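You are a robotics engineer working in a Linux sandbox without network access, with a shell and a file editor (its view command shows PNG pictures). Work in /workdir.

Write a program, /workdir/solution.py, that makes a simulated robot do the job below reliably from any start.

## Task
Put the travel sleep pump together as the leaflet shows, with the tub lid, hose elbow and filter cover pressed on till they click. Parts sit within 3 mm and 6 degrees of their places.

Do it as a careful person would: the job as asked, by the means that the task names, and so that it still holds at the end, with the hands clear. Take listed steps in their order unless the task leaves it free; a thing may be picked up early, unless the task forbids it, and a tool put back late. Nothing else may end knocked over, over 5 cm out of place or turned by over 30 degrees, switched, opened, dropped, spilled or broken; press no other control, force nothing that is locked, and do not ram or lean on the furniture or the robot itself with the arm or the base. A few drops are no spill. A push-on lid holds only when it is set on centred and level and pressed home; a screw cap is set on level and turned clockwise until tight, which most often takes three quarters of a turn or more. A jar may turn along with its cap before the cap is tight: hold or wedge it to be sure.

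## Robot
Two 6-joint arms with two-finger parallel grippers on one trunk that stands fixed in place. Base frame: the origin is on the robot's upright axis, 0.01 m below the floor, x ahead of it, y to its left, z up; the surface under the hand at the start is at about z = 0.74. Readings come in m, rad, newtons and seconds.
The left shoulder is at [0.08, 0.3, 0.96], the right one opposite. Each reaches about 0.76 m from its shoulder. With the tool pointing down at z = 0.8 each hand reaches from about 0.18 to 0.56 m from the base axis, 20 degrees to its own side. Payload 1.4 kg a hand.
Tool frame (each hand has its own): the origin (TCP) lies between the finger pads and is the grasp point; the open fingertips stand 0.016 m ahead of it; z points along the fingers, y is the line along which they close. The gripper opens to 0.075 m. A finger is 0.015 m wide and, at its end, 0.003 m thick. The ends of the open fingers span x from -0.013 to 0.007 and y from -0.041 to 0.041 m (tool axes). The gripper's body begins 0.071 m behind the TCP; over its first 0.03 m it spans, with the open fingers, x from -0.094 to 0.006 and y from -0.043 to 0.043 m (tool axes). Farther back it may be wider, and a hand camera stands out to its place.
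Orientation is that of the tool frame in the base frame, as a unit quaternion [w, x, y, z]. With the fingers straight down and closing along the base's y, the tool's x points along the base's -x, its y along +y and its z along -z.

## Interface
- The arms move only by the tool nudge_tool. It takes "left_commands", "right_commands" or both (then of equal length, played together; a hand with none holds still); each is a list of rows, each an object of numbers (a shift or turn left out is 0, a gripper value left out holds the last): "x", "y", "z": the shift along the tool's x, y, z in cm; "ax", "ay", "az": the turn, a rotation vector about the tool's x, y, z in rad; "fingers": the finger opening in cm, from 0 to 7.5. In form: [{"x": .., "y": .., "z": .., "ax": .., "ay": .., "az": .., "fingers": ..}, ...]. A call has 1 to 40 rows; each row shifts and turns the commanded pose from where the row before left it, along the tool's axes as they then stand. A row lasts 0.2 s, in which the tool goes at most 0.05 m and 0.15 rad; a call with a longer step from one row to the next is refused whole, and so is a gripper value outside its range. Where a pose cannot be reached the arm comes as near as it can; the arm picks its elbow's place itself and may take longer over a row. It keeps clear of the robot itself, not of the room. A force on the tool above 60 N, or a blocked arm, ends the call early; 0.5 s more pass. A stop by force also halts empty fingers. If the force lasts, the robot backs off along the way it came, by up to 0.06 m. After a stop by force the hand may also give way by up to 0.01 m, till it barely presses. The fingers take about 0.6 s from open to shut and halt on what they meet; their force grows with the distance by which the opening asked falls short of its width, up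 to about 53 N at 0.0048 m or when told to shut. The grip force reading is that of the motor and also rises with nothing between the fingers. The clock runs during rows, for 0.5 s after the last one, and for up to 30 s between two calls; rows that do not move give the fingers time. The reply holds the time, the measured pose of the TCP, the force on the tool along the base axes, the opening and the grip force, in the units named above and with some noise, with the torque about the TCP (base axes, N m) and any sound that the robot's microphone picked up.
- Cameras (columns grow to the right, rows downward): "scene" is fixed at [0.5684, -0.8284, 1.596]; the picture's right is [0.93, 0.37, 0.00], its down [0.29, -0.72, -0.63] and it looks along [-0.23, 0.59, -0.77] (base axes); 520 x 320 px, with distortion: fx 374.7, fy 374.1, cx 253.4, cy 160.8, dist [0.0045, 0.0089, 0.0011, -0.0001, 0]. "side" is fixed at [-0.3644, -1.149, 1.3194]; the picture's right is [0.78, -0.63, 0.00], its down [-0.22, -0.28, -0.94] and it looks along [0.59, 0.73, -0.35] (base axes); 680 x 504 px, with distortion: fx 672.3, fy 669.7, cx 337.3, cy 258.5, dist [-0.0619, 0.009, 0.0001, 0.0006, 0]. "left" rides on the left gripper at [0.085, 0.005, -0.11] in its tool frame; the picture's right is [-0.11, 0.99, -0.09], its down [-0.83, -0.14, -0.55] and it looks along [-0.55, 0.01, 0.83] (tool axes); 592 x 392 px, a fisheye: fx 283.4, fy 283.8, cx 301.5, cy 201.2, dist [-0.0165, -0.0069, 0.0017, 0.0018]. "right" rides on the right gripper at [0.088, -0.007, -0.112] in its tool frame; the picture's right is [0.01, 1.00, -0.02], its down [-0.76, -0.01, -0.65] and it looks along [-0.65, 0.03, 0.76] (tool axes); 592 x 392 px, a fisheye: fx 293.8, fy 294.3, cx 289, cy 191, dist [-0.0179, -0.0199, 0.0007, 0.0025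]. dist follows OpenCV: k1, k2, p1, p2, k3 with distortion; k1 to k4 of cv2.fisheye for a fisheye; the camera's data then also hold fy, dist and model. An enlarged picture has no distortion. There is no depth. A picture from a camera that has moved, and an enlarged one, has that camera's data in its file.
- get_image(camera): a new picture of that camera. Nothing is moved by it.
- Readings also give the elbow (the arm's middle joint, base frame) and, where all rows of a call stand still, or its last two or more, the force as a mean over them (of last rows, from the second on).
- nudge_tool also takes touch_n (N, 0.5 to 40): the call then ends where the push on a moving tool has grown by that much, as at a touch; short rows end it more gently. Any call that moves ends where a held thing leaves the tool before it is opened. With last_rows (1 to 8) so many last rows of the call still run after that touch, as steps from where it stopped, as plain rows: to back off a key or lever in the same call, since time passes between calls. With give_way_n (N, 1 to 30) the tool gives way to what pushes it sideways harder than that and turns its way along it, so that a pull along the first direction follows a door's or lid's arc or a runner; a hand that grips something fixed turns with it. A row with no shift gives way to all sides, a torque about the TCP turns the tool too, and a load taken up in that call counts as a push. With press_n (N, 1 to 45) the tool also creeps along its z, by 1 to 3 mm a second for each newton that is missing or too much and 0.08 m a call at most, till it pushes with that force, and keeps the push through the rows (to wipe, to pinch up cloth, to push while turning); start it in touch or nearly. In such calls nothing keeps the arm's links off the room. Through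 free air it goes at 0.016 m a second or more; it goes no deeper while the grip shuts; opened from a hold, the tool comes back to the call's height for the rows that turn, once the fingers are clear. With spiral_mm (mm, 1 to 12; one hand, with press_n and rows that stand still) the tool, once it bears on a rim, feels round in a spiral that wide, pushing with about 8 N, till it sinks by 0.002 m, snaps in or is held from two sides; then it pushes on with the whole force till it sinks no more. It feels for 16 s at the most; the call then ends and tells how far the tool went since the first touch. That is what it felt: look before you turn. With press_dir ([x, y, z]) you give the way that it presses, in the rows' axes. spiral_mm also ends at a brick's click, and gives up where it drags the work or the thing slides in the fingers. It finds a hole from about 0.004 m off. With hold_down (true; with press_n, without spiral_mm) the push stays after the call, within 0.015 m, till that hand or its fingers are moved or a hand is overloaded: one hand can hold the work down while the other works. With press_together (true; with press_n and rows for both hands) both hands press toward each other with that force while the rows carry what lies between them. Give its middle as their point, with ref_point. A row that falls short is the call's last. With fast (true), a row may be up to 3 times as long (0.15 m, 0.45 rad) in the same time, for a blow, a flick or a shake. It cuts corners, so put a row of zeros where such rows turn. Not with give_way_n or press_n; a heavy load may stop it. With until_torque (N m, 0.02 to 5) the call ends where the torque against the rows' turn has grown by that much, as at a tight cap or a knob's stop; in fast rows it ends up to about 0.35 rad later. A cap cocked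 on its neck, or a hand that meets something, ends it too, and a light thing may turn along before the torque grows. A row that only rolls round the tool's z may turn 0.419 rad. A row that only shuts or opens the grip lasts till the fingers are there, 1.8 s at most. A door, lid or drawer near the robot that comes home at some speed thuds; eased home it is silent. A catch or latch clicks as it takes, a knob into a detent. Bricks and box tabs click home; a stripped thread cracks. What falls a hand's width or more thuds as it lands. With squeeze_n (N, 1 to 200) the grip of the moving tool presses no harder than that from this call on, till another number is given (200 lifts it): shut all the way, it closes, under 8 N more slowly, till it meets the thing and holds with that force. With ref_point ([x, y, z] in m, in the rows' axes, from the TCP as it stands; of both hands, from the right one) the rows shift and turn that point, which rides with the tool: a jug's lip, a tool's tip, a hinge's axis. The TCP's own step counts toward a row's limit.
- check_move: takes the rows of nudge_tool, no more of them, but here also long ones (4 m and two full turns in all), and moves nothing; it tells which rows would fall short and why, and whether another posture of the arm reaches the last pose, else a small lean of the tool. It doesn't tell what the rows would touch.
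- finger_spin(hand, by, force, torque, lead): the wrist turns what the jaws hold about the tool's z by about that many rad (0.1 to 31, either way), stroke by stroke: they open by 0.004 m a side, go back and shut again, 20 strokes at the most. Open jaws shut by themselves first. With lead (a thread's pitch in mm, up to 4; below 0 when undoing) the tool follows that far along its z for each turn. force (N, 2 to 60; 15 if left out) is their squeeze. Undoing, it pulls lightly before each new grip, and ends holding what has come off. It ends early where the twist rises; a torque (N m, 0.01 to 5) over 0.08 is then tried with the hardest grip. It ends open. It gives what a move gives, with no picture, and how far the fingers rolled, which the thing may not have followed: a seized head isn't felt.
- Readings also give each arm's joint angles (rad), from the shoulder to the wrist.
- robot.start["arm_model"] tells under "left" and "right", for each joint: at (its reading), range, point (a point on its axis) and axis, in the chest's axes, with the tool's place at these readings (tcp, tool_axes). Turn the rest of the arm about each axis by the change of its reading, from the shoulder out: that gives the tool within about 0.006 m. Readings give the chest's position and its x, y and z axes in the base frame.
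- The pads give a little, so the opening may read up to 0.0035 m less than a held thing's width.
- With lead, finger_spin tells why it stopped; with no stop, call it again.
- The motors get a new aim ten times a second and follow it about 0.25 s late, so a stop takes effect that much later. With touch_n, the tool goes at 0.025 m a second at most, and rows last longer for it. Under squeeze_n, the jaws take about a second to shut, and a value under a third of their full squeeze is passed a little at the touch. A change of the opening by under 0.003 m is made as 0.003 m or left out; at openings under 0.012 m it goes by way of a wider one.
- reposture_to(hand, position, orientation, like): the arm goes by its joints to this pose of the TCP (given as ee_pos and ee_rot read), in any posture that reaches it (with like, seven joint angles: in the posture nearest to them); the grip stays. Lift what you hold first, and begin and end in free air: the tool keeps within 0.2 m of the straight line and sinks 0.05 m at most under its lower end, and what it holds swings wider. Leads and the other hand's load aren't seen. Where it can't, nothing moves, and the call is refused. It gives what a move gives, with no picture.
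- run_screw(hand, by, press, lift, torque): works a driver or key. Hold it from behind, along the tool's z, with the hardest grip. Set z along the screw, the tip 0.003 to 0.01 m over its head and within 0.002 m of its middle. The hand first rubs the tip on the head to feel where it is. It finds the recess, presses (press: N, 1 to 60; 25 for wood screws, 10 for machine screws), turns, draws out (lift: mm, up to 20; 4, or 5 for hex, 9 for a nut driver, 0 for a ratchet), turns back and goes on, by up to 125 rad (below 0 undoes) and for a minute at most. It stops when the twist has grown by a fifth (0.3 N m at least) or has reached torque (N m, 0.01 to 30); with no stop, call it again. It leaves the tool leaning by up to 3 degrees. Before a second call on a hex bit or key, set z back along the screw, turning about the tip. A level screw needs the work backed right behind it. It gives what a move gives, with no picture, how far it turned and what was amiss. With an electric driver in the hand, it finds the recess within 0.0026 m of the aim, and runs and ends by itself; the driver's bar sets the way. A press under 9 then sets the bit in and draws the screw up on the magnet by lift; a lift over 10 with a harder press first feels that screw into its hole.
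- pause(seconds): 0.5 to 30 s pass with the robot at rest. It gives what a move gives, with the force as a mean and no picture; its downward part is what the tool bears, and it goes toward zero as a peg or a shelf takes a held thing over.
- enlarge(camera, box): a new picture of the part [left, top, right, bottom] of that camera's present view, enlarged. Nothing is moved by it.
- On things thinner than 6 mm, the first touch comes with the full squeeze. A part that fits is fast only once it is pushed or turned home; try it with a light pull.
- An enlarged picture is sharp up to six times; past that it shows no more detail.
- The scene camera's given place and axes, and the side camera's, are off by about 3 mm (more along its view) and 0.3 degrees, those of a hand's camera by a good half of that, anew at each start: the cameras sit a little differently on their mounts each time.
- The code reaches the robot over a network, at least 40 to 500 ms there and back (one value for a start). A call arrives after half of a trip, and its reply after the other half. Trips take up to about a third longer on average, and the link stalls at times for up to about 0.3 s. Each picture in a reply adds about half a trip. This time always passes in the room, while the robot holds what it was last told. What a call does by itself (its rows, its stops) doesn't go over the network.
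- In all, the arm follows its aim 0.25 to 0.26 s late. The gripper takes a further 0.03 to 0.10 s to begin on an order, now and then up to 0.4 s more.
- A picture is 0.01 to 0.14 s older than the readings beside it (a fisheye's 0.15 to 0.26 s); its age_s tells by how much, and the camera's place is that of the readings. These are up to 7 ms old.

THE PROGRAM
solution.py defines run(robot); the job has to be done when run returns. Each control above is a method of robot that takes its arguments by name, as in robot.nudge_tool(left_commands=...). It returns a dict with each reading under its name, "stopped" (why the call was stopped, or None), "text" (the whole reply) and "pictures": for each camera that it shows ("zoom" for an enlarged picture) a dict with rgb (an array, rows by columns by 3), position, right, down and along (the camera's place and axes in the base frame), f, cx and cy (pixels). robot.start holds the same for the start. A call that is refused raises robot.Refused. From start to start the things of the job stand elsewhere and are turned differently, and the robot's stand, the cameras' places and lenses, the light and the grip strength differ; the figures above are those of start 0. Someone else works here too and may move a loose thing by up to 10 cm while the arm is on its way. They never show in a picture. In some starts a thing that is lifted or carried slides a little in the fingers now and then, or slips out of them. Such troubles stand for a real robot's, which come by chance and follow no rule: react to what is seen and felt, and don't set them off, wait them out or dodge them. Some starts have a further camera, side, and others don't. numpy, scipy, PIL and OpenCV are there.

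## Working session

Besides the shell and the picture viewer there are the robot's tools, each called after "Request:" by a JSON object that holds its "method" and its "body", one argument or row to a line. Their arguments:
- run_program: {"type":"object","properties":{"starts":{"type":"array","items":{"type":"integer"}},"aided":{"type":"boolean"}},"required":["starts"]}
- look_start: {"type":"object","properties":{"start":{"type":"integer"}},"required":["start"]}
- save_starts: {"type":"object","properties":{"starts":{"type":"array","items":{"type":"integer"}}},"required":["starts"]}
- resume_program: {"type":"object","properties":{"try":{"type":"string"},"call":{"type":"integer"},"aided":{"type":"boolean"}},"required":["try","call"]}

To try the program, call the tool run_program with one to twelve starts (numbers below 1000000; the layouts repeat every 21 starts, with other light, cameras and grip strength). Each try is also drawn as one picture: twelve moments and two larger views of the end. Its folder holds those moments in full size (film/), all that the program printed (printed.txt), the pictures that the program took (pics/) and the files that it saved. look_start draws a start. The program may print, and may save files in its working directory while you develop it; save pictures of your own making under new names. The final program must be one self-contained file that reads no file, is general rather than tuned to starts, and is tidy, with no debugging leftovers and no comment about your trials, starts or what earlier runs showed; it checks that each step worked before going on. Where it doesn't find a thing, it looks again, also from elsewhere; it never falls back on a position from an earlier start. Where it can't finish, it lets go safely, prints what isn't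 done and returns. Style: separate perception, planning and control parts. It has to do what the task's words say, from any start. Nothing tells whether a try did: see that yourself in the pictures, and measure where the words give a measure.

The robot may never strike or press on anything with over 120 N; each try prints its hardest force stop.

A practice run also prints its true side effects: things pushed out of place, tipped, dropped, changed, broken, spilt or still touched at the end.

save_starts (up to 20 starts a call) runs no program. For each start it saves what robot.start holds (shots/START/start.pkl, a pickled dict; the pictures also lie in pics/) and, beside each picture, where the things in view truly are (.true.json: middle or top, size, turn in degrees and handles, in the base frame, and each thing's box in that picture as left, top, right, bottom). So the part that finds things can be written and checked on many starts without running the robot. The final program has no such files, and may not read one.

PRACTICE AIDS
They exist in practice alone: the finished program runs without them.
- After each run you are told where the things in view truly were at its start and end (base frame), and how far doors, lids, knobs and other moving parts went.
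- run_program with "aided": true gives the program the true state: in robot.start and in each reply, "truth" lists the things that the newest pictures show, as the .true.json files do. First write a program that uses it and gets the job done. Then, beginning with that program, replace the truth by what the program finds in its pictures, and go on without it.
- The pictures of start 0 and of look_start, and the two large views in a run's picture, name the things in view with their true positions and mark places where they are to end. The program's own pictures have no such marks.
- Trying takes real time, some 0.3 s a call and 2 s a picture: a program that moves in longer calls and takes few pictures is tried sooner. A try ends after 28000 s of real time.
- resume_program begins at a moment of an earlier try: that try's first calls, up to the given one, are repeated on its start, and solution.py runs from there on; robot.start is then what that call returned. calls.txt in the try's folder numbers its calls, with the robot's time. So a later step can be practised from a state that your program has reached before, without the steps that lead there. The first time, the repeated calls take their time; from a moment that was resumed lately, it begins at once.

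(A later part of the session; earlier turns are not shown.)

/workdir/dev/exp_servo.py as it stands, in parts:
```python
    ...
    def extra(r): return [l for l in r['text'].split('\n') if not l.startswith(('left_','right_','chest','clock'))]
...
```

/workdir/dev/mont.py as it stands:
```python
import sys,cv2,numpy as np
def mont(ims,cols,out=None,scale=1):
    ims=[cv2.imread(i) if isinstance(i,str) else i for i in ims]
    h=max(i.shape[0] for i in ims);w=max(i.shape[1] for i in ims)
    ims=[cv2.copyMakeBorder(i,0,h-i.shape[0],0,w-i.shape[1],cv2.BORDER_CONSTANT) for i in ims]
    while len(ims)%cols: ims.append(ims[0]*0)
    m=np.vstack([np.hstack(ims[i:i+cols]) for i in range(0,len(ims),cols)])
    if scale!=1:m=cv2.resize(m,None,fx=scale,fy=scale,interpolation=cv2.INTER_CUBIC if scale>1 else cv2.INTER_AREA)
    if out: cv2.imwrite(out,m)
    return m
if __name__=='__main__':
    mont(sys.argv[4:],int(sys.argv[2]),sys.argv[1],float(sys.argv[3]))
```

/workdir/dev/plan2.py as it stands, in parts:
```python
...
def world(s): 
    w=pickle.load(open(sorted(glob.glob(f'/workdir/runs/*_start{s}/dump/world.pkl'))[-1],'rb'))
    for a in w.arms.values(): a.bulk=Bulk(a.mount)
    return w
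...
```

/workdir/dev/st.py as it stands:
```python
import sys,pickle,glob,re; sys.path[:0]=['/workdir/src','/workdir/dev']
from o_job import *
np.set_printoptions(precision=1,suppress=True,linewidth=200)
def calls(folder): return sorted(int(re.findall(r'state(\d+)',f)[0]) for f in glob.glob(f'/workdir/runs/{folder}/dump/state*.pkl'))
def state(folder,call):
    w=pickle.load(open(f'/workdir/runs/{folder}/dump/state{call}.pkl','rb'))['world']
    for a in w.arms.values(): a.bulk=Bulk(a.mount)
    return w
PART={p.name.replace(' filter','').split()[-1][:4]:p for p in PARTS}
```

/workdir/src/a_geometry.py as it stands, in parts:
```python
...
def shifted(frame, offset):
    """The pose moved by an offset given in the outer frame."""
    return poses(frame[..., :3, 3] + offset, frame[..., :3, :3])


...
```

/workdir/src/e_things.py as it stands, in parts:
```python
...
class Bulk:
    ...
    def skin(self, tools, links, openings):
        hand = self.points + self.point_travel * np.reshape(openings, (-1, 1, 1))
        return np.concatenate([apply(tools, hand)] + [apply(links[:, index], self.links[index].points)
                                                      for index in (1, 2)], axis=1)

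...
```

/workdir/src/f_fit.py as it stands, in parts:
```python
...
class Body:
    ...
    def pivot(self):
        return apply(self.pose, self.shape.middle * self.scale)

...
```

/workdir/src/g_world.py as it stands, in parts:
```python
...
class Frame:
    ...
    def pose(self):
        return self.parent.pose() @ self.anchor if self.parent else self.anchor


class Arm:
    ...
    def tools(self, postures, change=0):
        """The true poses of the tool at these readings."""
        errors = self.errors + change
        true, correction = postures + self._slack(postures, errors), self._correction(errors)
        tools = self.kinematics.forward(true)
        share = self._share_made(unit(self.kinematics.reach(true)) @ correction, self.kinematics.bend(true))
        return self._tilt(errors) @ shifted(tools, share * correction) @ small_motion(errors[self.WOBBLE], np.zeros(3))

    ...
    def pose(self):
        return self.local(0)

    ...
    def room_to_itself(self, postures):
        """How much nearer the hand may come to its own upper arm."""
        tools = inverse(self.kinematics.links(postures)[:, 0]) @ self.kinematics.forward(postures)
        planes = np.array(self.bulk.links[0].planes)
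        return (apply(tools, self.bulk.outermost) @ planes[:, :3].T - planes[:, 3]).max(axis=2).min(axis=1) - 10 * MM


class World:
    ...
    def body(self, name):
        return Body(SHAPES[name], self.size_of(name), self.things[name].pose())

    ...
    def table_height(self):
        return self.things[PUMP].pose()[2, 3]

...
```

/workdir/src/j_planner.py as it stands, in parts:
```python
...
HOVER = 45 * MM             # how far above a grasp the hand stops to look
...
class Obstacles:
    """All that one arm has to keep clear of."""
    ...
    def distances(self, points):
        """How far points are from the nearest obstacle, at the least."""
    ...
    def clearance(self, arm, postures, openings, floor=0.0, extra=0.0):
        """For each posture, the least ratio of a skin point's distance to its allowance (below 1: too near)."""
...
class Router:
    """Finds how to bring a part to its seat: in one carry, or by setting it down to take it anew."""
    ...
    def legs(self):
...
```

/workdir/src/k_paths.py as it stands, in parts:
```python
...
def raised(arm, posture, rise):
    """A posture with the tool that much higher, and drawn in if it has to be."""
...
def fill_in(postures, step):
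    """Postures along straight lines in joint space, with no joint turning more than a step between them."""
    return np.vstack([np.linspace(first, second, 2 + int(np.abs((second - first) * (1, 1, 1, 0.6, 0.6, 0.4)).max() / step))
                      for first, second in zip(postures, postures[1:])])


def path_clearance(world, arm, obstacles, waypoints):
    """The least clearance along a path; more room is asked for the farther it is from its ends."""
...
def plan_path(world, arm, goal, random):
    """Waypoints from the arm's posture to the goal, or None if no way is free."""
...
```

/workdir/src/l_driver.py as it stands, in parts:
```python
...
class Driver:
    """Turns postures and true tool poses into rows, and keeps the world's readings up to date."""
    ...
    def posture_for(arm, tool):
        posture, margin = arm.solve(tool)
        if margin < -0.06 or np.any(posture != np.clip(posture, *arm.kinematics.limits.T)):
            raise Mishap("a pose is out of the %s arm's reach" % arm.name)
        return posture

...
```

```bash
cd /workdir; grep -n -A14 "== step water tub call 59" runs/042_start78/trace.txt | cut -c1-150; sed -n 55,70p runs/042_start78/calls.txt | cut -c1-150; cat src/b_arm.py
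```

```text
36:== step water tub call 59 cpu 48
37-## route tub R3(36,35)2.5 short 0.0 tcp [-25.6  21.4  44.7]
38-t128 l travel<stand_by z292.4 e(-3 1 0) F(-2 1 -1) o75.0 
39-t130 r set_fingers<pick z247.4 e(0 0 -1) F(3 -1 1) o75.0 
40-## ! [61] no way is free for the right arm
41-t133 l travel<park z246.1 e(0 1 -1) F(3 -1 1) o75.0 
42-== step water tub call 62 cpu 50
43-## route tub R3(36,36)2.6 short 0.0 tcp [-25.6  19.9  48.1]
44-t138 l travel<stand_by z184.9 e(2 1 2) F(3 -2 1) o75.0 
45-t140 r set_fingers<pick z247.4 e(0 0 -1) F(3 -2 1) o75.0 
46-## ! [64] no way is free for the right arm
47-t143 l travel<park z246.5 e(-1 -1 -1) F(4 -2 1) o75.0 
48-== step water tub call 65 cpu 53
49-## route tub R3(38,38)2.5 short 0.0 tcp [-25.6  13.9  48.6]
50-t148 l travel<stand_by z219.3 e(-0 1 0) F(-3 -0 0) o75.0 
55 89.4 s enlarge
56 90.1 s enlarge
57 90.8 s enlarge
58 91.5 s enlarge
59 95.5 s nudge_tool
60 128.5 s nudge_tool
61 130.1 s nudge_tool
62 133.2 s nudge_tool
63 138.5 s nudge_tool
64 140.1 s nudge_tool
65 143.4 s nudge_tool
66 148.5 s nudge_tool
67 150.1 s nudge_tool
68 153.4 s nudge_tool
69 158.8 s nudge_tool
70 160.3 s nudge_tool
from a_geometry import *  # build: drop

# ======================================================================================
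# Models: the arms, the cameras and the things of the job.
# ======================================================================================

HANDS = ("left", "right")
LEAST_BEND = 0.2                            # an elbow straighter than this follows its aim badly
FINGERS_DOWN = np.diag([-1.0, 1.0, -1.0])


class Kinematics:
    """Closed-form kinematics of one arm: a swivel, three pitch joints, a wrist swing and a roll.

    Postures are held as (swivel, shoulder, elbow, pitch, swing, roll). Swivel is the azimuth of
    the arm's plane, and swing and roll are zero with the tool square to that plane."""

    def __init__(self, model, chest):
        used = [0, 1, 3, 4, 5, 6]
        at, limits = np.array(model["at"])[used], np.array(model["range"])[used]
        points, axes = np.array(model["point"])[used] + chest, np.array(model["axis"])[used]
        tool = pose(np.array(model["tcp"]) + chest, np.array(model["tool_axes"]).T)
        outward = np.cross(axes[1], UP)
        wrist = points[5] + axes[5] * np.dot(points[4] - points[5], axes[5])
        links = np.diff([points[1], points[2], points[3], wrist], axis=0)
        self.foot = np.array([*points[0, :2], points[1, 2]])
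        self.shoulder_offset = np.dot(points[1] - points[0], outward)
        self.lengths = np.linalg.norm(links, axis=1)
        self.span = self.lengths[:2].sum()
        self.zeros = wrap(np.arctan2(links @ outward, links[:, 2]) - np.cumsum(at[1:4]))
        self.wrist = apply(inverse(tool), wrist)
        self.signs = np.sign([axes[0, 2], 1, 1, 1, np.dot(axes[4], np.cross(links[2], axes[1])),
                              np.dot(axes[5], tool[:3, 2])])
        self.origin = np.array([0, 0, 0, 0, math.pi / 2, 0])
        self.limits = np.sort((limits - self.origin[:, None]) * self.signs[:, None], axis=1)

    def posture(self, readings):
        return (np.delete(readings, 2) - self.origin) * self.signs

    def skeleton(self, postures):
        """Shoulder, elbow, pitch joint and wrist centre: (..., 4, 3)."""
        postures = np.asarray(postures)
        angles = np.cumsum(postures[..., 1:4], axis=-1) + self.zeros
        lead = np.zeros(angles.shape[:-1] + (1,))
        out = self.shoulder_offset + np.concatenate([lead, np.cumsum(self.lengths * np.sin(angles), -1)], -1)
        rise = np.concatenate([lead, np.cumsum(self.lengths * np.cos(angles), -1)], -1)
        swivel = postures[..., :1]
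        return self.foot + np.stack([out * np.cos(swivel), out * np.sin(swivel), rise], axis=-1)

    def links(self, postures):
        """Frames of the upper arm, the forearm and the wrist link, each with z along the link."""
        postures = np.asarray(postures)
        angles = np.cumsum(postures[..., 1:4], axis=-1) + self.zeros
        return poses(self.skeleton(postures)[..., :3, :], turns(2, postures[..., :1]) @ turns(1, angles))

    def forward(self, postures):
        postures = np.asarray(postures)
        link = self.links(postures)[..., 2, :, :]
        rotation = link[..., :3, :3] @ turns(0, -postures[..., 4]) @ turns(2, postures[..., 5])
        return poses(link[..., :3, 3] + link[..., :3, 2] * self.lengths[2] - rotation @ self.wrist, rotation)

    def levers(self, postures, point):
        """How a point of the tool moves for a turn of each joint: (..., 6, 3)."""
        tool, links = self.forward(postures), self.links(postures)
        side = links[..., 0, :3, 1]
        axes = np.stack([UP + 0 * side, side, side, side, -links[..., 2, :3, 0], tool[..., :3, 2]], axis=-2)
        joints = self.skeleton(postures)[..., [0, 0, 1, 2, 3, 3], :]
        joints[..., 0, :] = self.foot
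        return np.cross(axes, (tool[..., :3, :3] @ point + tool[..., :3, 3])[..., None, :] - joints)

    def reach(self, postures):
        """From the shoulder to the end of the forearm."""
        joints = self.skeleton(postures)
        return joints[..., 2, :] - joints[..., 0, :]

    def bend(self, postures):
        return postures[..., 2] + self.zeros[1] - self.zeros[0]

    def margin(self, postures):
        """How far (rad) postures stay from the nearest joint limit and from a straight elbow."""
        free = np.minimum(postures - self.limits[:, 0], self.limits[:, 1] - postures).min(axis=-1)
        return np.minimum(free, self.bend(postures) - LEAST_BEND)

    def solve(self, tools):
        """Postures for tool poses; the elbow is straight where a pose is out of reach."""
        tools = np.asarray(tools)
        along, across = tools[..., :3, 2], tools[..., :3, 0]
        wrist = tools[..., :3, 3] + tools[..., :3, :3] @ self.wrist - self.foot
        swivel = np.arctan2(wrist[..., 1], wrist[..., 0])
        outward = np.stack([np.cos(swivel), np.sin(swivel), 0 * swivel], axis=-1)
        side = np.cross(UP, outward)
        swing = np.arcsin(np.clip((along * side).sum(-1), -1, 1))
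        lean = np.arctan2((along * outward).sum(-1), along[..., 2]) % (2 * math.pi)
        square = outward * np.cos(lean)[..., None] - UP * np.sin(lean)[..., None]
        roll = np.arctan2((np.cross(square, across) * along).sum(-1), (square * across).sum(-1))
        upper, fore, last = self.lengths
        out = np.hypot(wrist[..., 0], wrist[..., 1]) - self.shoulder_offset - last * np.sin(lean)
        rise = wrist[..., 2] - last * np.cos(lean)
        cosine = (out ** 2 + rise ** 2 - upper ** 2 - fore ** 2) / (2 * upper * fore)
        bend = np.arccos(np.clip(cosine, -1, 1))
        first = np.arctan2(out, rise) - np.arctan2(fore * np.sin(bend), upper + fore * np.cos(bend))
        sums = np.stack([first, first + bend, lean], axis=-1) - self.zeros
        pitches = np.diff(sums, axis=-1, prepend=0)
        return np.concatenate([swivel[..., None], pitches, swing[..., None], roll[..., None]], axis=-1)
```

```bash
cd /workdir && cat src/g_world.py
```

```text
from f_fit import *  # build: drop


class Frame:
    """A rigid frame with an uncertain pose in its parent; its six numbers are a small motion about `middle`."""

    size = 6

    def __init__(self, parent, anchor, middle=np.zeros(3)):
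        self.parent, self.anchor, self.middle = parent, anchor, middle

    def local(self, change):
        return small_motion(change, apply(self.anchor, self.middle)) @ self.anchor

    def absorb(self, change):
        self.anchor = self.local(change)

    def pose(self):
        return self.parent.pose() @ self.anchor if self.parent else self.anchor


class Arm:
    """An arm's readings, and the errors that lie between them and where the tool truly is."""

    OFFSETS, SAG, BASE, WOBBLE = (slice(start, start + 6) for start in range(0, 24, 6))
    WOBBLE_SPREAD = np.array([1.5 * MM] * 3 + [0.35 * DEG] * 3)
    SPREAD = np.array([0.015, 0.015, 0.015, 0.055, 0.04, 0.05, 1e-4, 0.02, 0.025, 0.06, 0.08, 1e-4,
                       0.003, 0.003, 0.003, 0.004, 0.004, 0.003, *WOBBLE_SPREAD])
    USUAL = np.array([0, -0.012, 0.006, 0, 0, 0, 0, -0.022, -0.004, -0.06] + [0] * 14)
    WEIGHT_AT = np.array([-0.04, 0, -0.1])
    TRUEST_AT = np.array([0, 0.07, 1.7, 1.38, 0, 0])    # the posture at which the offsets leave the TCP in place
    MOST_CORRECTION = 0.16                              # rad of the elbow that may go into keeping it there
    size, parent = len(SPREAD), None

    def __init__(self, name, start):
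        self.name = name
        self.kinematics = Kinematics(start["arm_model"][name], np.array(start["chest position"]))
        self.errors = self.USUAL.copy()
        self.truest_levers = self.kinematics.levers(self.TRUEST_AT, np.zeros(3))
        self.posture = self.home = self.kinematics.solve(self.read_tool(start))
        self.opening = start[name + "_opening"]
        self.mount = inverse(self.read_tool(start)) @ Picture(start["pictures"][name]).pose
        self.bulk = Bulk(self.mount)

    def read_tool(self, reply):
        rotation = Rotation.from_quat(np.roll(reply[self.name + "_ee_rot"], -1))
        return pose(reply[self.name + "_ee_pos"], rotation.as_matrix())

    def _slack(self, postures, errors):
        return errors[self.OFFSETS] + errors[self.SAG] * self.kinematics.levers(postures, self.WEIGHT_AT)[..., 2]

    def _correction(self, errors):
        """The shift that makes up for the joints' offsets at the TCP."""
        return errors[self.BASE][:3] - errors[self.OFFSETS] @ self.truest_levers

    def _share_made(self, stretch, bends):
        """How much of a correction that stretches the arm by so much is made: a straight elbow can make none."""
        most = self.MOST_CORRECTION * self.kinematics.span / 2 * np.sin(bends / 2)
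        return np.clip(most / (np.abs(stretch) + 1e-9), 0, 1)[..., None]

    def _tilt(self, errors):
        return small_motion(errors[self.BASE] * (0, 0, 0, 1, 1, 1), self.kinematics.foot)

    def tools(self, postures, change=0):
        """The true poses of the tool at these readings."""
        errors = self.errors + change
        true, correction = postures + self._slack(postures, errors), self._correction(errors)
        tools = self.kinematics.forward(true)
        share = self._share_made(unit(self.kinematics.reach(true)) @ correction, self.kinematics.bend(true))
        return self._tilt(errors) @ shifted(tools, share * correction) @ small_motion(errors[self.WOBBLE], np.zeros(3))

    def frames(self, postures):
        """The true poses of the tool and of the links at these readings."""
        tools = self.tools(postures)
        return tools, self.kinematics.links(self.kinematics.solve(tools))

    def solve(self, tools):
        """The readings at which the tool truly has these poses, and their margins (below 0: out of reach)."""
        kinematics, errors, correction = self.kinematics, self.errors, self._correction(self.errors)
        tools = inverse(self._tilt(errors)) @ tools @ inverse(small_motion(errors[self.WOBBLE], np.zeros(3)))
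        rough = kinematics.solve(tools)
        reach = kinematics.reach(rough) + (tools - kinematics.forward(rough))[..., :3, 3]
        stretch, half = unit(reach) @ correction, self.MOST_CORRECTION / 2
        cosine = np.minimum(np.linalg.norm(reach, axis=-1) / kinematics.span * math.cos(half), 1)
        share = self._share_made(stretch, 2 * (np.arccos(cosine) + np.sign(stretch) * half))
        true = kinematics.solve(shifted(tools, -share * correction))
        postures = true - self._slack(true - errors[self.OFFSETS], errors)
        return postures, np.minimum(kinematics.margin(postures), kinematics.margin(true) + 0.05)

    def local(self, change):
        return self.tools(self.posture, change)

    def absorb(self, change):
        self.errors = self.errors + change

    def pose(self):
        return self.local(0)

    def blocks(self, posture=None):
        return self.bulk.blocks(*self.frames(self.posture if posture is None else posture), self.opening)

    def skin(self, postures, openings):
        return self.bulk.skin(*self.frames(postures), openings)

    def room_to_itself(self, postures):
        """How much nearer the hand may come to its own upper arm."""
        tools = inverse(self.kinematics.links(postures)[:, 0]) @ self.kinematics.forward(postures)
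        planes = np.array(self.bulk.links[0].planes)
        return (apply(tools, self.bulk.outermost) @ planes[:, :3].T - planes[:, 3]).max(axis=2).min(axis=1) - 10 * MM


class World:
    """What is believed of the arms, the cameras and the things: a Kalman filter over all their errors.

    The first number of the state is the size of the things against their nominal one."""

    def __init__(self, start):
        self.scale = 1.0
        self.covariance = np.array([[0.05 ** 2]])
        self.spans = {}
        self.arms = {hand: Arm(hand, start) for hand in HANDS}
        self.cameras, self.things = {}, {}
        for arm in self.arms.values():
            self._enrol(arm, np.diag(arm.SPREAD ** 2))
        for name, data in start["pictures"].items():
            arm = self.arms.get(name)
            self.cameras[name] = Frame(arm, arm.mount if arm else Picture(data).pose)
            self._enrol(self.cameras[name], spread(2.5 * MM, 0.2 * DEG) if arm else spread(4 * MM, 0.35 * DEG))
        across = np.concatenate([arm.skin(arm.posture[None], WIDEST)[0, :, 1] for arm in self.arms.values()])
        self.free_sides = across.min() - 15 * MM, across.max() + 15 * MM    # no wall stands between these

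    def _enrol(self, frame, doubt):
        if frame not in self.spans:
            self.spans[frame] = slice(len(self.covariance), len(self.covariance) + frame.size)
            self.covariance = np.pad(self.covariance, (0, frame.size))
        span = self.spans[frame]
        self.covariance[span], self.covariance[:, span] = 0, 0
        self.covariance[span, span] = doubt

    def put(self, name, frame, doubt, parent=None):
        """Takes a thing to be at this pose from now on, riding on the parent; the doubt is in the parent's axes."""
        thing = self.things.setdefault(name, Frame(None, frame, SHAPES[name].middle * self.size_of(name)))
        thing.parent, thing.anchor = parent, inverse(parent.pose()) @ frame if parent else frame
        self._enrol(thing, doubt)

    def forget(self, name):
        self.things.pop(name, None)

    def loosen(self, name, doubt):
        span = self.spans[self.things[name]]
        self.covariance[span, span] += doubt

    def size_of(self, name):
        return 1.0 if name == LEAFLET else self.scale

    def body(self, name):
        return Body(SHAPES[name], self.size_of(name), self.things[name].pose())

    def other(self, arm):
        return next(other for other in self.arms.values() if other is not arm)

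    def held_by(self, arm):
        return next((name for name, thing in self.things.items() if thing.parent is arm), None)

    def holder(self, name):
        return next((arm for arm in self.arms.values() if self.held_by(arm) == name), None)

    def table_height(self):
        return self.things[PUMP].pose()[2, 3]

    def seats(self, part):
        return self.things[PUMP].pose() @ poses((part.seat + part.symmetries[:, :3, 3]) * self.scale,
                                                part.symmetries[:, :3, :3])

    def nearest_seat(self, part, frame):
        return min(self.seats(part), key=lambda seat: gap(seat, frame)[1])

    def move_arm(self, arm, posture):
        """A new reading. The part of the arm's error that no model explains fades as the joints travel."""
        kept = math.exp(-np.abs(posture - arm.posture).sum() / 0.8)
        arm.posture = posture
        arm.errors[arm.WOBBLE] *= kept
        wobble = np.arange(len(self.covariance))[self.spans[arm]][arm.WOBBLE]
        self.covariance[wobble] *= kept
        self.covariance[:, wobble] *= kept
        self.covariance[wobble, wobble] += (1 - kept ** 2) * arm.WOBBLE_SPREAD ** 2

    def rates(self, frame, pivot):
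        """The small motion of a frame, about the pivot, for a change in each number of the state."""
        rates = np.zeros((6, len(self.covariance)))
        while frame:
            outer = frame.parent.pose() if frame.parent else np.eye(4)
            back = inverse(frame.pose())
            for column, change in enumerate(np.eye(frame.size) * 1e-5, self.spans[frame].start):
                motion = (outer @ frame.local(change) @ back - np.eye(4)) / 1e-5
                rates[:, column] = [*apply(motion, pivot), motion[2, 1], motion[0, 2], motion[1, 0]]
            frame = frame.parent
        return rates

    def seen_rates(self, name, camera):
        """The same for a thing as a camera sees it: a larger thing looks like a nearer one."""
        pivot, eye = self.body(name).pivot(), self.cameras[camera]
        rates = self.rates(self.things[name], pivot) - self.rates(eye, pivot)
        rates[:3, 0] = (eye.pose() - self.things[name].pose())[:3, 3] / self.scale * (name != LEAFLET)
        return rates

    def doubt(self, rates):
        return rates @ self.covariance @ rates.T

    def learn(self, rates, motion, noise, keep_doubt=False):
        gain = np.linalg.solve(self.doubt(rates) + noise, rates @ self.covariance).T
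        change = gain @ motion
        if not keep_doubt:
            rest = np.eye(len(change)) - gain @ rates
            self.covariance = rest @ self.covariance @ rest.T + gain @ noise @ gain.T
        self.scale += change[0]
        for frame, span in self.spans.items():
            frame.absorb(change[span])
```

```bash
cd /workdir && cat src/d_shape.py | sed -n 85,148p; cat > dev/nopath.py <<'E'
from st import *
import k_paths
def explain(world,arm,goal,ob=None):
    ob=ob or Obstacles(world,arm)
    start=arm.posture
    heights=[arm.tools(e)[2,3]-world.table_height() for e in (start,goal)]
    print('sides',np.round(ob.sides,3),'start',np.round(start,2).tolist(),'goal',np.round(goal,2).tolist(),'tool',arm.tools(goal)[:3,3]*1e3)
    for level in (0.13,.18,.24):
        first,last=(raised(arm,e,max(level-h,15*MM)) for e,h in zip((start,goal),heights))
        P=fill_in([start,first,last,goal],.03)
        fe=np.minimum(*(np.abs(P-e).max(axis=1) for e in P[[0,-1]])); extra=np.clip(.06*(fe-.05),0,15*MM)
        c=ob.clearance(arm,P,arm.opening,extra=extra); c[fe<=.02]=9; i=c.argmin()
        pts=arm.skin(P[i:i+1],arm.opening)[0]; d=ob.distances(pts); r=d/(arm.bulk.allowance+extra[i]); k=r.argmin()
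        print(level,'pc %.2f'%path_clearance(world,arm,ob,[start,first,last,goal]),'c %.2f at %d/%d fe %.2f'%(c[i],i,len(P),fe[i]),'pt',pts[k]*1e3,'d %.1f allow %.1f self %.1f'%(d[k]*1e3,arm.bulk.allowance[k]*1e3,arm.room_to_itself(P[i:i+1])[0]*1e3))
if __name__=='__main__':
    w=state(sys.argv[1],sys.argv[2]); part=PART[sys.argv[3]]; rnd=np.random.default_rng(0)
    print('pump',w.body(PUMP).pivot()*1e3)
    L=Router(w,part,rnd).legs(); leg=L[0]; arm=leg.arm
    print([(l.arm.name,round(float(l.cost),1)) for l in L])
    goal=Driver.posture_for(arm,shifted(w.body(part.name).pose@leg.grasp,HOVER*UP))
    explain(w,arm,goal)
    print(plan_path(w,arm,goal,rnd) is not None)
E
cd dev && OPENBLAS_NUM_THREADS=1 python nopath.py 042_start78 59 tub; python - <<'E'
import sys; sys.path.insert(0,'/workdir/dev')
from st import *
print(calls('042_start75'))
E
```

```text
        self._add_edges(ring, onward, UP, np.zeros(3), (weight, 0), tone, pose(at, axes),
                        outward=np.cross(onward - ring, UP))
        return self

    def line(self, points, outward, facing, tone):
        """A stretch of outline that shows from one side."""
        self._add_edges(points[:-1], points[1:], facing, np.zeros(3), (1, 0), tone, np.eye(4), outward)
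        return self

    def block(self, half, heights, at=(0, 0, 0), axes=None):
        planes = box_planes((-half[0], -half[1], heights[0]), (*half, heights[1]))
        self.blocks = np.vstack([self.blocks, [carry_planes(pose(at, axes), planes) * (1, 1, 1, MM)]])
        return self

    def post(self, radius, heights, at=(0, 0, 0), axes=np.eye(3)):
        """The bulk of a cylinder, as blocks that lie within it."""
        for step in range(4):
            self.block((radius * math.cos(math.pi / 8), radius * math.sin(math.pi / 8)), heights, at,
                       axes @ turn([0, 0, step * math.pi / 4]))
        return self

    def walls(self, outer, inner, heights, at=(0, 0, 0)):
        middle, thickness = np.add(outer, inner) / 2, np.subtract(outer, inner) / 2
        for side in (1, -1):
            self.block((thickness[0], outer[1]), heights, np.add(at, (side * middle[0], 0, 0)))
            self.block((outer[0], thickness[1]), heights, np.add(at, (0, side * middle[1], 0)))
        return self

    def finish(self):
        corners = self.ends.reshape(-1, 3)
        self.middle = (corners.min(axis=0) + corners.max(axis=0)) / 2
        self.radius = np.linalg.norm(corners - self.middle, axis=1).max()
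        points = np.linspace(self.ends[:, 0], self.ends[:, 1], 12).reshape(-1, 3)
        points = points[np.argsort(-np.linalg.norm(points - self.middle, axis=1))]
        self.points = points[np.unique(np.round((points - self.middle) / (self.radius / 5)), axis=0,
                                       return_index=True)[1]]
        return self


def chamfered(low, high, foot=0.0, top=0.0):
    """The profile of a body with cut edges."""
    return (([(low, foot)] if foot else []) + [(low + foot, 0), (high - top, 0)] + ([(high, top)] if top else []))


def rounded(low, high, foot=0.0, top=0.0):
    """The profile of a body with rounded edges."""
    quarter = [(1 - math.cos(angle), 1 - math.sin(angle)) for angle in np.linspace(0, math.pi / 2, 4)]
    lower = [(low + foot * rise, foot * inset) for rise, inset in quarter] if foot else [(low, 0)]
    upper = [(high - top * rise, top * inset) for rise, inset in quarter[::-1]] if top else [(high, 0)]
    return lower + upper


def hidden(eye, points, blocks, shrink=0.4 * MM):
    """Which points have a block between them and the eye. A camera's own housing hides nothing."""
    blocks = blocks[(blocks[..., :3] @ eye - blocks[..., 3]).max(axis=1) > 20 * MM]
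    if not len(blocks) or not len(points):
        return np.zeros(len(points), bool)
    normals = blocks[..., :3].transpose(1, 0, 2)
    slack = (blocks[..., 3].T - shrink - normals @ eye)[..., None].astype(np.float32)
    rates = (normals @ (points - eye).T).astype(np.float32) + np.float32(1e-12)
    crossing = slack / rates
    enter = np.where(rates < 0, crossing, 0).max(axis=0)
    leave = np.where(rates > 0, crossing, 1).min(axis=0)
    return (enter < np.minimum(leave, 1)).any(axis=0)
pump [543.6  -2.3 774.4]
[('right', 2.5)]
sides [-0.5  0.5] start [-0.55, 0.09, 1.74, 1.31, -0.01, -0.55] goal [-0.28, 0.59, 1.76, 0.36, 0.46, -0.76] tool [ 506.1 -382.6  830. ]
0.13 pc 0.49 c 0.49 at 3/28 fe 0.06 pt [ 360.9 -540.1 1143.4] d 7.6 allow 15.0 self 76.5
0.18 pc 0.49 c 0.49 at 3/27 fe 0.06 pt [ 360.9 -540.1 1143.4] d 7.6 allow 15.0 self 76.5
0.24 pc 0.49 c 0.49 at 3/30 fe 0.06 pt [ 360.9 -540.1 1143.4] d 7.6 allow 15.0 self 76.5
False
[60, 106, 157, 164, 233, 240, 277, 305, 312, 362, 369, 397, 457, 460, 463, 466, 469, 472, 475, 478, 481, 484, 487, 490, 493, 496, 499, 502, 505, 508]
```

```bash
cd /workdir/dev && OPENBLAS_NUM_THREADS=1 python nopath.py 042_start75 457 elbo; grep -n -A75 "== step hose elbow call 369" ../runs/042_start75/trace.txt | cut -c1-130
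```

```text
pump [502.8  18.6 778.8]
[('left', 3.8), ('left', 5.0), ('left', 1.7)]
sides [-0.5  0.6] start [0.57, 0.08, 1.73, 1.33, 0.01, 0.57] goal [-0.37, 0.38, 2.13, 0.63, 0.11, -0.55] tool [314.  200.6 801.8]
0.13 pc 0.45 c 0.45 at 3/43 fe 0.06 pt [ 374.8  546.3 1270.4] d 7.1 allow 15.0 self 69.2
0.18 pc 0.45 c 0.45 at 3/47 fe 0.06 pt [ 374.8  546.3 1270.4] d 7.1 allow 15.0 self 69.2
0.24 pc 0.45 c 0.45 at 3/53 fe 0.06 pt [ 374.8  546.3 1270.4] d 7.1 allow 15.0 self 69.2
False
361:== step hose elbow call 369 cpu 80
362-## route elbo L46(45,-45)5.1+L26(-4,-4)1.7 short 0.0 tcp [ 7.3  9.9 40.7]
363-t481 r travel<stand_by z212.9 e(-1 -1 0) F(0 -0 1) o75.0 
364-t482 l set_fingers<pick z271.4 e(-0 -1 0) F(1 -1 2) o75.0 
365-t487 l travel<pick z76.1 e(-0 1 3) F(0 -0 2) o75.0 
366-  fit130 left hose elbow sup 0.79 shown 0.66 [-0.1 0.6 -1.4|0.7 0.4 0.4] r0.24 c0.70 
367-t489 l set_fingers<pick z73.8 e(-0 -0 0) F(4 -0 -0) o66.0 
368-t491 l settle<pick z54.8 e(-1 -1 1) F(-6 1 1) o66.0 
369-t492 l settle<pick z53.3 e(-1 -1 1) F(-7 0 0) o66.0 
370-  fit131 left hose elbow sup 0.76 shown 0.66 [0.3 -0.6 0.2|-0.6 0.0 0.0] r0.25 c0.70 
371-t494 l settle<pick z32.4 e(-0 -1 2) F(-2 1 2) o66.0 
372-t495 l settle<pick z27.6 e(0 -1 2) F(0 -0 1) o66.0 
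373-t497 l set_fingers<pick z27.7 e(0 -1 2) F(-2 -0 2) o45.0 
374-t500 l rise<pick z70.4 e(1 -1 -2) F(7 0 -2) o45.0 
375-  fit132 left hose elbow sup 0.83 shown 0.62 [0.4 -0.3 0.0|0.1 -0.0 -0.4] r0.21 c0.66 
376-t507 l travel<_set_down z63.2 e(0 -0 0) F(-0 -1 2) o44.8 
377-  fit133 left hose elbow sup 0.83 shown 0.62 [0.0 0.3 0.2|-0.2 -0.1 -0.8] r0.21 c0.78 
378-  fit134 right hose elbow sup 0.75 shown 0.70 [-1.5 -2.6 0.4|0.2 0.7 -1.0] r0.15 c0.99 
379-  fit135 scene hose elbow sup 0.76 shown 0.58 [1.0 -0.6 -1.0|-0.2 -0.1 -0.4] r0.16 c1.00 
380-t509 l settle<_set_down z46.6 e(-0 -1 1) F(-1 -1 2) o44.8 
381-t510 l settle<_set_down z46.1 e(-1 -0 0) F(-0 -0 2) o44.8 
382-t511 l lower<_set_down z43.5 e(-0 -0 0) F(-3 -1 2) o44.8 
383-t512 l lower<_set_down z40.9 e(-0 -0 0) F(-1 -0 1) o44.8 
384-t514 l lower<_set_down z40.4 e(-0 -1 2) F(0 1 1) o44.8 
385-t515 l lower<_set_down z40.2 e(-0 -3 4) F(-2 -0 5) o44.8 
386-t516 l lower<_set_down z40.5 e(0 -3 6) F(1 0 4) o44.8 
387-t518 l lower<_set_down z41.0 e(-0 -1 2) F(-0 -1 -2) o44.8 
388-t519 l rest<let_go z40.9 e(0 0 -0) F(1 -2 0) o44.8 
389-t520 l set_fingers<let_go z40.9 e(0 0 -0) F(-0 0 1) o52.0 
390-t522 l rise<let_go z84.9 e(-1 -0 -1) F(-0 -1 -2) o52.0 
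391-== step hose elbow call 397 cpu 97
392-## route elbo L26(1,0)1.7 short 0.0 tcp [ 0.4  1.7 32.4]
393-t527 r travel<stand_by z191.2 e(-0 -0 -1) F(1 -1 1) o75.0 
394-t528 l set_fingers<pick z84.9 e(-1 -0 -1) F(1 0 -2) o74.8 
395-t533 l travel<pick z80.5 e(-0 -0 2) F(0 1 2) o74.8 
396-  fit136 left hose elbow sup 0.87 shown 0.69 [1.0 -0.6 -0.3|1.2 -0.2 0.0] r0.33 c0.96 
397-t536 l set_fingers<pick z80.5 e(-0 1 2) F(0 -0 1) o47.6 
398-t538 l settle<pick z60.6 e(-2 -0 1) F(-1 1 2) o47.6 
399-t539 l settle<pick z60.1 e(-1 0 1) F(1 -0 -0) o47.6 
400-  fit137 left hose elbow sup 0.84 shown 0.69 [-0.1 -0.1 0.1|0.1 -0.0 -0.0] r0.27 c0.94 
401-t541 l settle<pick z37.7 e(-1 -1 1) F(-0 1 2) o47.6 
402-t542 l settle<pick z33.9 e(-1 -0 2) F(-0 0 2) o47.6 
403-t544 l set_fingers<pick z32.9 e(-1 -0 1) F(-0 1 1) o25.0 
404-t547 l rise<pick z76.4 e(-2 0 -1) F(1 0 -2) o25.0 
405-  fit138 left hose elbow sup 0.77 shown 0.64 [0.2 0.4 -0.3|-0.3 0.0 -2.4] r0.25 c0.93 
406-t551 l travel<_lead_in z156.5 e(-1 0 0) F(-5 3 -2) o24.4 seat[1.0 0.0 33.3|-0.0 -0.0 -0.4]
407-  fit139 left pump sup 0.81 shown 0.57 [-1.3 -1.2 0.6|-0.3 0.3 -0.1] r0.24 c1.00 
408-  fit140 right pump sup 0.80 shown 0.49 [0.2 -0.9 -0.1|0.2 0.3 0.0] r0.22 c1.00 
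409-  fit141 scene pump sup 0.70 shown 0.22 [0.0 -1.3 -0.1|-0.5 0.7 -0.2] r0.18 c1.00 
410-  fit142 left hose elbow sup 0.28 shown 0.64 [1.3 -0.1 2.3|1.1 -0.3 1.0] r-0.32 c0.78 REJECT
411-  fit143 right hose elbow sup 0.15 shown 0.59 [-0.4 -0.4 1.1|0.6 -0.6 0.5] r-0.41 c0.83 REJECT
412-  fit144 left hose elbow sup 0.39 shown 0.66 [-5.4 -5.6 3.0|10.1 -5.9 -1.7] r-0.16 c0.77 REJECT
413-  fit145 right hose elbow sup 0.22 shown 0.62 [1.4 -0.9 -8.0|15.6 -7.8 -1.0] r-0.33 c0.88 REJECT
414-## ! [418] the hose elbow is not where it was
415-t554 l set_fingers<has_dropped z155.8 e(-1 0 0) F(-5 4 -1) o24.4 seat[0.4 -0.9 32.6|-0.4 0.1 -0.3]
416-t555 l rise<back_off z174.2 e(-0 -0 -2) F(-4 2 -2) o24.4 seat[0.8 -0.6 51.0|-0.4 0.0 -0.2]
417-t558 r travel<view z239.0 e(-0 0 0) F(4 -0 -0) o75.0 
418-  fit146 right pump sup 0.85 shown 0.47 [-1.8 2.4 0.4|0.2 0.0 0.6] r0.29 c1.00 
419-  fit147 right hose elbow sup 0.34 shown 0.64 [-0.6 1.2 -2.7|-0.0 4.0 -9.5] r-0.27 c0.74 REJECT
420-t564 r travel<view z331.6 e(-1 -0 -2) F(2 3 2) o75.0 
421-  fit148 right pump sup 0.81 shown 0.35 [0.3 2.5 0.7|0.2 -0.1 0.3] r0.24 c1.00 
422-  fit149 right hose elbow sup 0.31 shown 0.48 [1.3 4.7 -9.4|0.4 1.2 7.7] r-0.24 c0.97 REJECT
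423-t582 l travel<put_back z78.0 e(-0 0 0) F(0 -0 1) o24.4 
424-t584 l settle<put_back z57.9 e(-1 0 0) F(1 0 2) o24.4 
425-t585 l lower<put_back z55.5 e(-1 0 0) F(-3 0 1) o24.4 
426-t586 l lower<put_back z53.9 e(-1 1 1) F(-2 1 1) o24.4 
427-t588 l lower<put_back z50.3 e(-1 0 0) F(1 1 1) o24.4 
428-t589 l lower<put_back z49.6 e(-1 -0 2) F(-2 0 3) o24.4 
429-t590 l lower<put_back z48.7 e(-1 -1 3) F(-2 1 8) o24.4 
430-t591 l lower<put_back z49.5 e(-2 -1 2) F(3 -0 5) o24.4 
431-t592 l rest<let_go z49.7 e(0 -0 0) F(1 -1 1) o24.4 
432-t593 l set_fingers<let_go z49.8 e(0 -0 0) F(1 0 0) o30.4 
433-t596 l rise<let_go z93.0 e(-0 0 -2) F(0 0 -3) o30.4 
434-t599 r travel<park z249.8 e(1 -0 0) F(-5 -2 -2) o75.0 
435-t601 l set_fingers<_onlooker z94.1 e(1 -0 -1) F(2 -0 -1) o74.8 
436-t605 l travel<view z200.1 e(-0 1 0) F(2 -1 2) o74.8 
```

```bash
cd /workdir && python dev/mont.py view/a.png 3 1 runs/042_start75/ov/{138,142,143,145,147,149}.jpg; cat src/h_eyes.py; cat src/f_fit.py
```

```text
from g_world import *  # build: drop

NO_BLOCKS = np.zeros((0, 6, 4))
LEAST_SUPPORT = 0.5     # the share of a thing's contour that has to lie on edges for it to count as seen
CLEAR_SUPPORT = 0.68    # a fit with less may confirm a belief, but not shift it
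LEAST_SHOWN = 0.2
MOST_SURPRISE = 40      # in squared standard deviations


class Eyes:
    """Takes pictures and lets the world learn from what they show."""

    def __init__(self, robot, world):
        self.robot, self.world = robot, world
        self.lenses = {camera: Picture(data) for camera, data in robot.start["pictures"].items()}
        self.casts = {camera: lens.colour_cast() for camera, lens in self.lenses.items()}

    def take(self, camera, box=None):
        if box is None:
            picture = Picture(self.robot.get_image(camera=camera)["pictures"][camera])
        else:
            picture = Picture(self.robot.enlarge(camera=camera, box=[float(side) for side in box])["pictures"]["zoom"])
        if camera in HANDS:
            arm = self.world.arms[camera]
            self.world.move_arm(arm, arm.kinematics.solve(picture.pose @ inverse(arm.mount)))
        picture.camera, picture.cast, picture.pose = camera, self.casts[camera], self.world.cameras[camera].pose()
        picture.screens = np.vstack([arm.blocks() for arm in self.world.arms.values()])
        return picture

    def lens(self, camera):
        self.lenses[camera].pose = self.world.cameras[camera].pose()
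        return self.lenses[camera]

    def close_up(self, camera, points, border):
        """An enlarged picture of these points with a border around them."""
        lens = self.lens(camera)
        pixels = np.clip(lens.project(points), 0, lens.size)
        low, high = pixels.min(axis=0), pixels.max(axis=0)
        border = border * lens.focal[0] / np.linalg.norm(points.mean(axis=0) - lens.pose[:3, 3])
        half = np.minimum(np.maximum((high - low) / 2 + border, lens.size / 12), (190, lens.size[1] / 2))
        middle = np.clip((low + high) / 2, half, lens.size - half)
        return self.take(camera, [*(middle - half), *(middle + half)])

    def blocks(self, without=None):
        """The bulk of all that may hide a thing."""
        return np.vstack([arm.blocks() for arm in self.world.arms.values()]
                         + [self.world.body(name).blocks() for name, thing in self.world.things.items()
                            if name != without])

    def share_in_view(self, camera, name):
        return len(Contour(self.lens(camera), self.world.body(name), self.blocks(name), 100).points) / 100

    def _learn(self, fit, doubt, rates, eye, radius):
        """Hands a fit to the filter, unless it is too weak or too far from what was expected."""
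        if fit.shown < LEAST_SHOWN or fit.support < LEAST_SUPPORT:
            return False
        if fit.support + 3 * min(fit.all_round, 0.05) < CLEAR_SUPPORT and np.linalg.norm(fit.vector[:3]) > 1.5 * MM:
            return False
        information = fit.information + np.linalg.inv(spread(0.1, 1))
        motion = np.linalg.solve(information, (fit.information + np.linalg.inv(doubt)) @ fit.vector)
        sight = np.pad(fit.pivot - eye, (0, 3))
        noise = (np.linalg.inv(information) + np.outer(sight, sight) * (0.15 * MM / radius) ** 2
                 + spread(0.15 * MM + 0.0003 * np.linalg.norm(sight), 0.25 * MM / radius))
        if surprise(motion, self.world.doubt(rates) + noise) > MOST_SURPRISE:
            return False
        self.world.learn(rates, motion, noise)
        return True

    def measure(self, picture, name, doubt=None):
        """Fits a thing to a picture; tells whether it was seen where it should be."""
        picture.pose = self.world.cameras[picture.camera].pose()
        body, rates = self.world.body(name), self.world.seen_rates(name, picture.camera)
        if doubt is None:
            doubt = 2 * self.world.doubt(rates) + spread(0.7 * MM, 0.5 * DEG)
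        fit = Fit([(picture, body, self.blocks(name))], doubt)
        return self._learn(fit, doubt, rates, picture.pose[:3, 3], body.shape.radius)

    def look_at(self, name, cameras):
        """Measures a thing with those of the cameras that face it. Tells whether any saw it; None if none could."""
        seen = []
        for camera in cameras:
            if camera in self.lenses and self.share_in_view(camera, name) > LEAST_SHOWN:
                seen.append(self.measure(self.close_up(camera, self.world.body(name).points(), 20 * MM), name))
        return any(seen) if seen else None

    def find_own_fingers(self, hand):
        """Measures how the hand's camera truly sits, by where it sees the fingertips."""
        arm, camera = self.world.arms[hand], self.world.cameras[hand]
        shape = fingertip_shape(arm.opening)
        picture = self.close_up(hand, apply(arm.pose(), shape.points), 8 * MM)
        picture.pose = camera.pose()
        pivot = arm.pose()[:3, 3]
        rates = self.world.rates(arm, pivot) - self.world.rates(camera, pivot)
        doubt = 2 * self.world.doubt(rates)
        fit = Fit([(picture, Body(shape, 1.0, arm.pose()), NO_BLOCKS)], doubt, pivot)
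        return self._learn(fit, doubt, rates, picture.pose[:3, 3], shape.radius)
from e_things import *  # build: drop


def spread(shift, angle):
    """The covariance of a small motion (three shifts, three turns) with these deviations."""
    return np.diag(np.concatenate([np.broadcast_to(shift, 3), np.broadcast_to(angle, 3)]) ** 2)


def surprise(motion, doubt):
    return motion @ np.linalg.solve(doubt, motion)


class Body:
    """A shape at a size and a pose. Small motions of a body turn about its pivot, in outer axes."""

    def __init__(self, shape, scale, frame):
        self.shape, self.scale, self.pose = shape, scale, frame

    def at(self, frame):
        return Body(self.shape, self.scale, frame)

    def pivot(self):
        return apply(self.pose, self.shape.middle * self.scale)

    def points(self):
        return apply(self.pose, self.shape.points * self.scale)

    def blocks(self):
        return carry_planes(self.pose, self.shape.blocks * (1, 1, 1, self.scale))

    def moved(self, motion):
        return self.at(small_motion(motion, self.pivot()) @ self.pose)


def small_motion(motion, pivot):
    rotation = turn(motion[3:])
    return pose(pivot + motion[:3] - rotation @ pivot, rotation)


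class Contour:
    """Evenly spread points on those edges of a body that a picture should show."""

    def __init__(self, picture, body, blocks, count, cropped=True):
        shape = body.shape
        eye = picture.pose[:3, 3]
        sight = unit(apply(inverse(body.pose), eye) / body.scale - shape.ends[:, 0])
        facing = (np.einsum("nfk,nk->nf", shape.faces, sight) > 0).sum(axis=1)
        weights = np.where(facing == 1, shape.weights[:, 0], np.where(facing == 2, shape.weights[:, 1], 0))
        edges = np.flatnonzero(weights if weights.any() else weights + 1)
        ends = apply(body.pose, shape.ends[edges] * body.scale)
        along = ends[:, 1] - ends[:, 0]
        lengths = np.linalg.norm(np.cross(along, unit(ends[:, 0] - eye)), axis=1) + 1e-9
        totals = np.cumsum(lengths)
        stations = (np.arange(count) + 0.5) * totals[-1] / count
        index = np.searchsorted(totals, stations)
        shares = (totals[index] - stations) / lengths[index]
        points = ends[index, 1] - along[index] * shares[:, None]
        pixels = picture.project(points)
        shown = np.all((pixels > 3) & (pixels < picture.size - 4), axis=1) | (not cropped)
        shown[shown] = ~hidden(eye, points[shown], np.vstack([body.blocks(), blocks]))
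        index, self.shares = index[shown], shares[shown]
        self.edges, self.points, self.pixels = edges[index], points[shown], pixels[shown]
        self.weights = weights[self.edges]
        self.tones = np.where(facing[self.edges] == 1, shape.tones[self.edges], 0)
        self.tangents = unit(picture.project(self.points + 1e-4 * unit(along[index])) - self.pixels)
        self.normals = self.tangents[:, ::-1] * (1, -1)
        outward = picture.project(self.points + 1e-4 * shape.outward[self.edges] @ body.pose[:3, :3].T) - self.pixels
        self.normals *= np.where((outward * self.normals).sum(axis=1) < 0, -1, 1)[:, None]
        local = apply(inverse(picture.pose), self.points)
        across = self.normals * picture.focal / local[:, 2:]
        self.pulls = np.column_stack([across, -(across * local[:, :2]).sum(axis=1) / local[:, 2]]) @ picture.pose[:3, :3].T
        self.zoom = np.linalg.norm(self.pulls, axis=1)
        self.pulls /= self.zoom[:, None]
        self.spacing, self.contrast = totals[-1] / count, shape.contrast

    def rates(self, pivot):
        """How far each point goes across its edge, in metres as seen, for a small motion."""
        return np.hstack([self.pulls, np.cross(self.points - pivot, self.pulls)])

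    def profiles(self, picture, reach, steps):
        """The strength (0 to 1) of edges in the picture at even steps across each point, and the steps."""
        offsets = np.linspace(-reach, reach, steps)
        step = offsets[1] - offsets[0]
        if not len(self.points):
            return np.zeros((0, steps), np.float32), offsets
        slopes, floor = picture.slopes(step * np.median(self.zoom))
        centres = self.pixels[:, None] + (self.normals * self.zoom[:, None])[:, None] * offsets[:, None]
        change = 0
        for along in np.linspace(-0.4, 0.4, 5) * min(self.spacing, 4 * MM):
            places = (centres + (self.tangents * (along * self.zoom)[:, None])[:, None]).astype(np.float32)
            for axis in (0, 1):
                change = change + (cv2.remap(slopes[axis], places, None, cv2.INTER_LINEAR)
                                   * self.normals[:, axis, None, None].astype(np.float32) / 5)
        power = np.linalg.norm(change, axis=2)
        power[change[..., 0] * self.tones[:, None] > 0.5 * power] *= 0.15
        return power / (floor * self.contrast), offsets

    def peaks(self, picture, reach, keep=5):
        """Offsets and strengths (0 to 1) of the clearest edges near each point."""
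        power, offsets = self.profiles(picture, reach, 41)
        before, here, after = power[:, :-2], power[:, 1:-1], power[:, 2:]
        heights = np.where((here >= before) & (here > after), here, 0)
        between = 0.5 * (before - after) / np.minimum(before - 2 * here + after, -1e-6)
        places = offsets[1:-1] + np.clip(between, -0.5, 0.5) * (offsets[1] - offsets[0])
        best = np.argsort(-heights, axis=1)[:, :keep]
        heights = np.take_along_axis(heights, best, axis=1)
        strengths = heights ** 2 / (heights ** 2 + 2.0) * (0.6 + 0.4 * heights / (heights[:, :1] + 1e-6))
        return np.take_along_axis(places, best, axis=1), strengths


class Evidence:
    """Edges found near the contours of bodies that move as one, linear in that motion."""

    def __init__(self, views, pivot, reach, count):
        self.contours = [Contour(picture, body, blocks, count) for picture, body, blocks in views]
        found = [contour.peaks(view[0], reach) for contour, view in zip(self.contours, views)]
        self.places = np.vstack([places for places, _ in found]).astype(np.float32)
        self.strengths = np.vstack([strengths for _, strengths in found]).astype(np.float32)
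        self.rates = np.vstack([contour.rates(pivot) for contour in self.contours])
        self.weights = np.concatenate([contour.weights for contour in self.contours])
        self.noise = np.hypot(0.12 * MM, 0.5 / np.concatenate([contour.zoom for contour in self.contours]))

    def _matches(self, motions, width):
        misses = self.places - (motions @ self.rates.T).astype(np.float32)[..., None]
        widths = np.maximum(width, 1.5 * self.noise).astype(np.float32)[:, None]
        return misses, self.strengths * np.exp(-0.5 * np.minimum((misses / widths) ** 2, 60)), widths[:, 0]

    def support(self, motions, width):
        """The share of the contour that lies on edges after each of these motions."""
        return self._matches(motions, width)[1].max(axis=-1) @ self.weights / max(self.weights.sum(), 1e-9)

    def all_round(self, motion, width):
        """Above 0 where most of the contour lies on edges in each direction, and not only along one."""
        normals = np.vstack([contour.normals for contour in self.contours])
        gains = self.weights * (self._matches(motion, width)[1].max(axis=-1) - 0.5) / max(self.weights.sum(), 1e-9)
        return 2 * np.linalg.eigvalsh((normals.T * gains) @ normals)[0]

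    def improve(self, motions, width, prior, prior_information):
        """One robust least-squares step for each motion; also gives the information in the edges."""
        misses, matches, widths = self._matches(motions, width)
        matches = matches * self.strengths
        shares = matches / (matches.sum(axis=-1, keepdims=True) + 0.15)
        worth = self.weights / widths ** 2 * min(1.0, 60 * len(self.contours) / max(len(widths), 1))
        information = (self.rates.T * (shares.sum(axis=-1) * worth)[:, None]) @ self.rates
        pull = ((shares * misses).sum(axis=-1) * worth) @ self.rates + (prior - motions) @ prior_information
        return motions + np.linalg.solve(information + prior_information, pull[..., None])[..., 0], information


class Fit:
    """The motion that lays bodies onto their edges in the pictures.

    `views` holds (picture, body, blocks that may hide it); `doubt` is the covariance of the motion."""

    def __init__(self, views, doubt, pivot=None, count=260):
        self.pivot = views[0][1].pivot() if pivot is None else pivot
        prior_information = np.linalg.inv(doubt)
        rates = np.vstack([Contour(*view, 60).rates(self.pivot) for view in views] + [np.zeros((1, 6))])
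        reach = np.clip(2.5 * np.sqrt(np.percentile(((rates @ doubt) * rates).sum(axis=1), 90)), 2 * MM, 20 * MM)
        random = np.random.default_rng(0)
        total = np.zeros(6)
        scatter = doubt
        while True:
            self.motion = small_motion(total, self.pivot)
            self.evidence = Evidence([(picture, body.at(self.motion @ body.pose), blocks)
                                      for picture, body, blocks in views], self.pivot + total[:3], reach, count)
            tries = random.standard_normal((int(reach / MM * 60), 6)) @ np.linalg.cholesky(scatter).T
            tries = tries[np.argsort(-self.evidence.support(tries, reach / 8))[:len(tries) // 25]]
            tries[-1] = 0
            for width in reach / np.array([6, 8, 10, 14, 18, 18]):
                tries, information = self.evidence.improve(tries, width, -total, prior_information)
            supports = self.evidence.support(tries, reach / 18)
            surprises = (((tries + total) @ prior_information) * (tries + total)).sum(axis=1)
            best = np.argmax(supports - 0.002 * surprises)
            total = total + tries[best]
            if reach <= 1.5 * MM:
                break
            reach = max(reach / 3, 1.5 * MM)
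            rates = self.evidence.rates
            scatter = np.linalg.inv(prior_information + rates.T @ rates / (len(rates) + 1) / (reach / 8) ** 2)
        self.vector = total
        self.motion = small_motion(total, self.pivot)
        self.information = information[best]
        self.support = float(self.evidence.support(tries[best], 0.3 * MM))
        self.all_round = self.evidence.all_round(tries[best], 0.3 * MM)
        self.shown = len(self.evidence.weights) / (count * len(views))
        self.body = views[0][1].at(self.motion @ views[0][1].pose)
```

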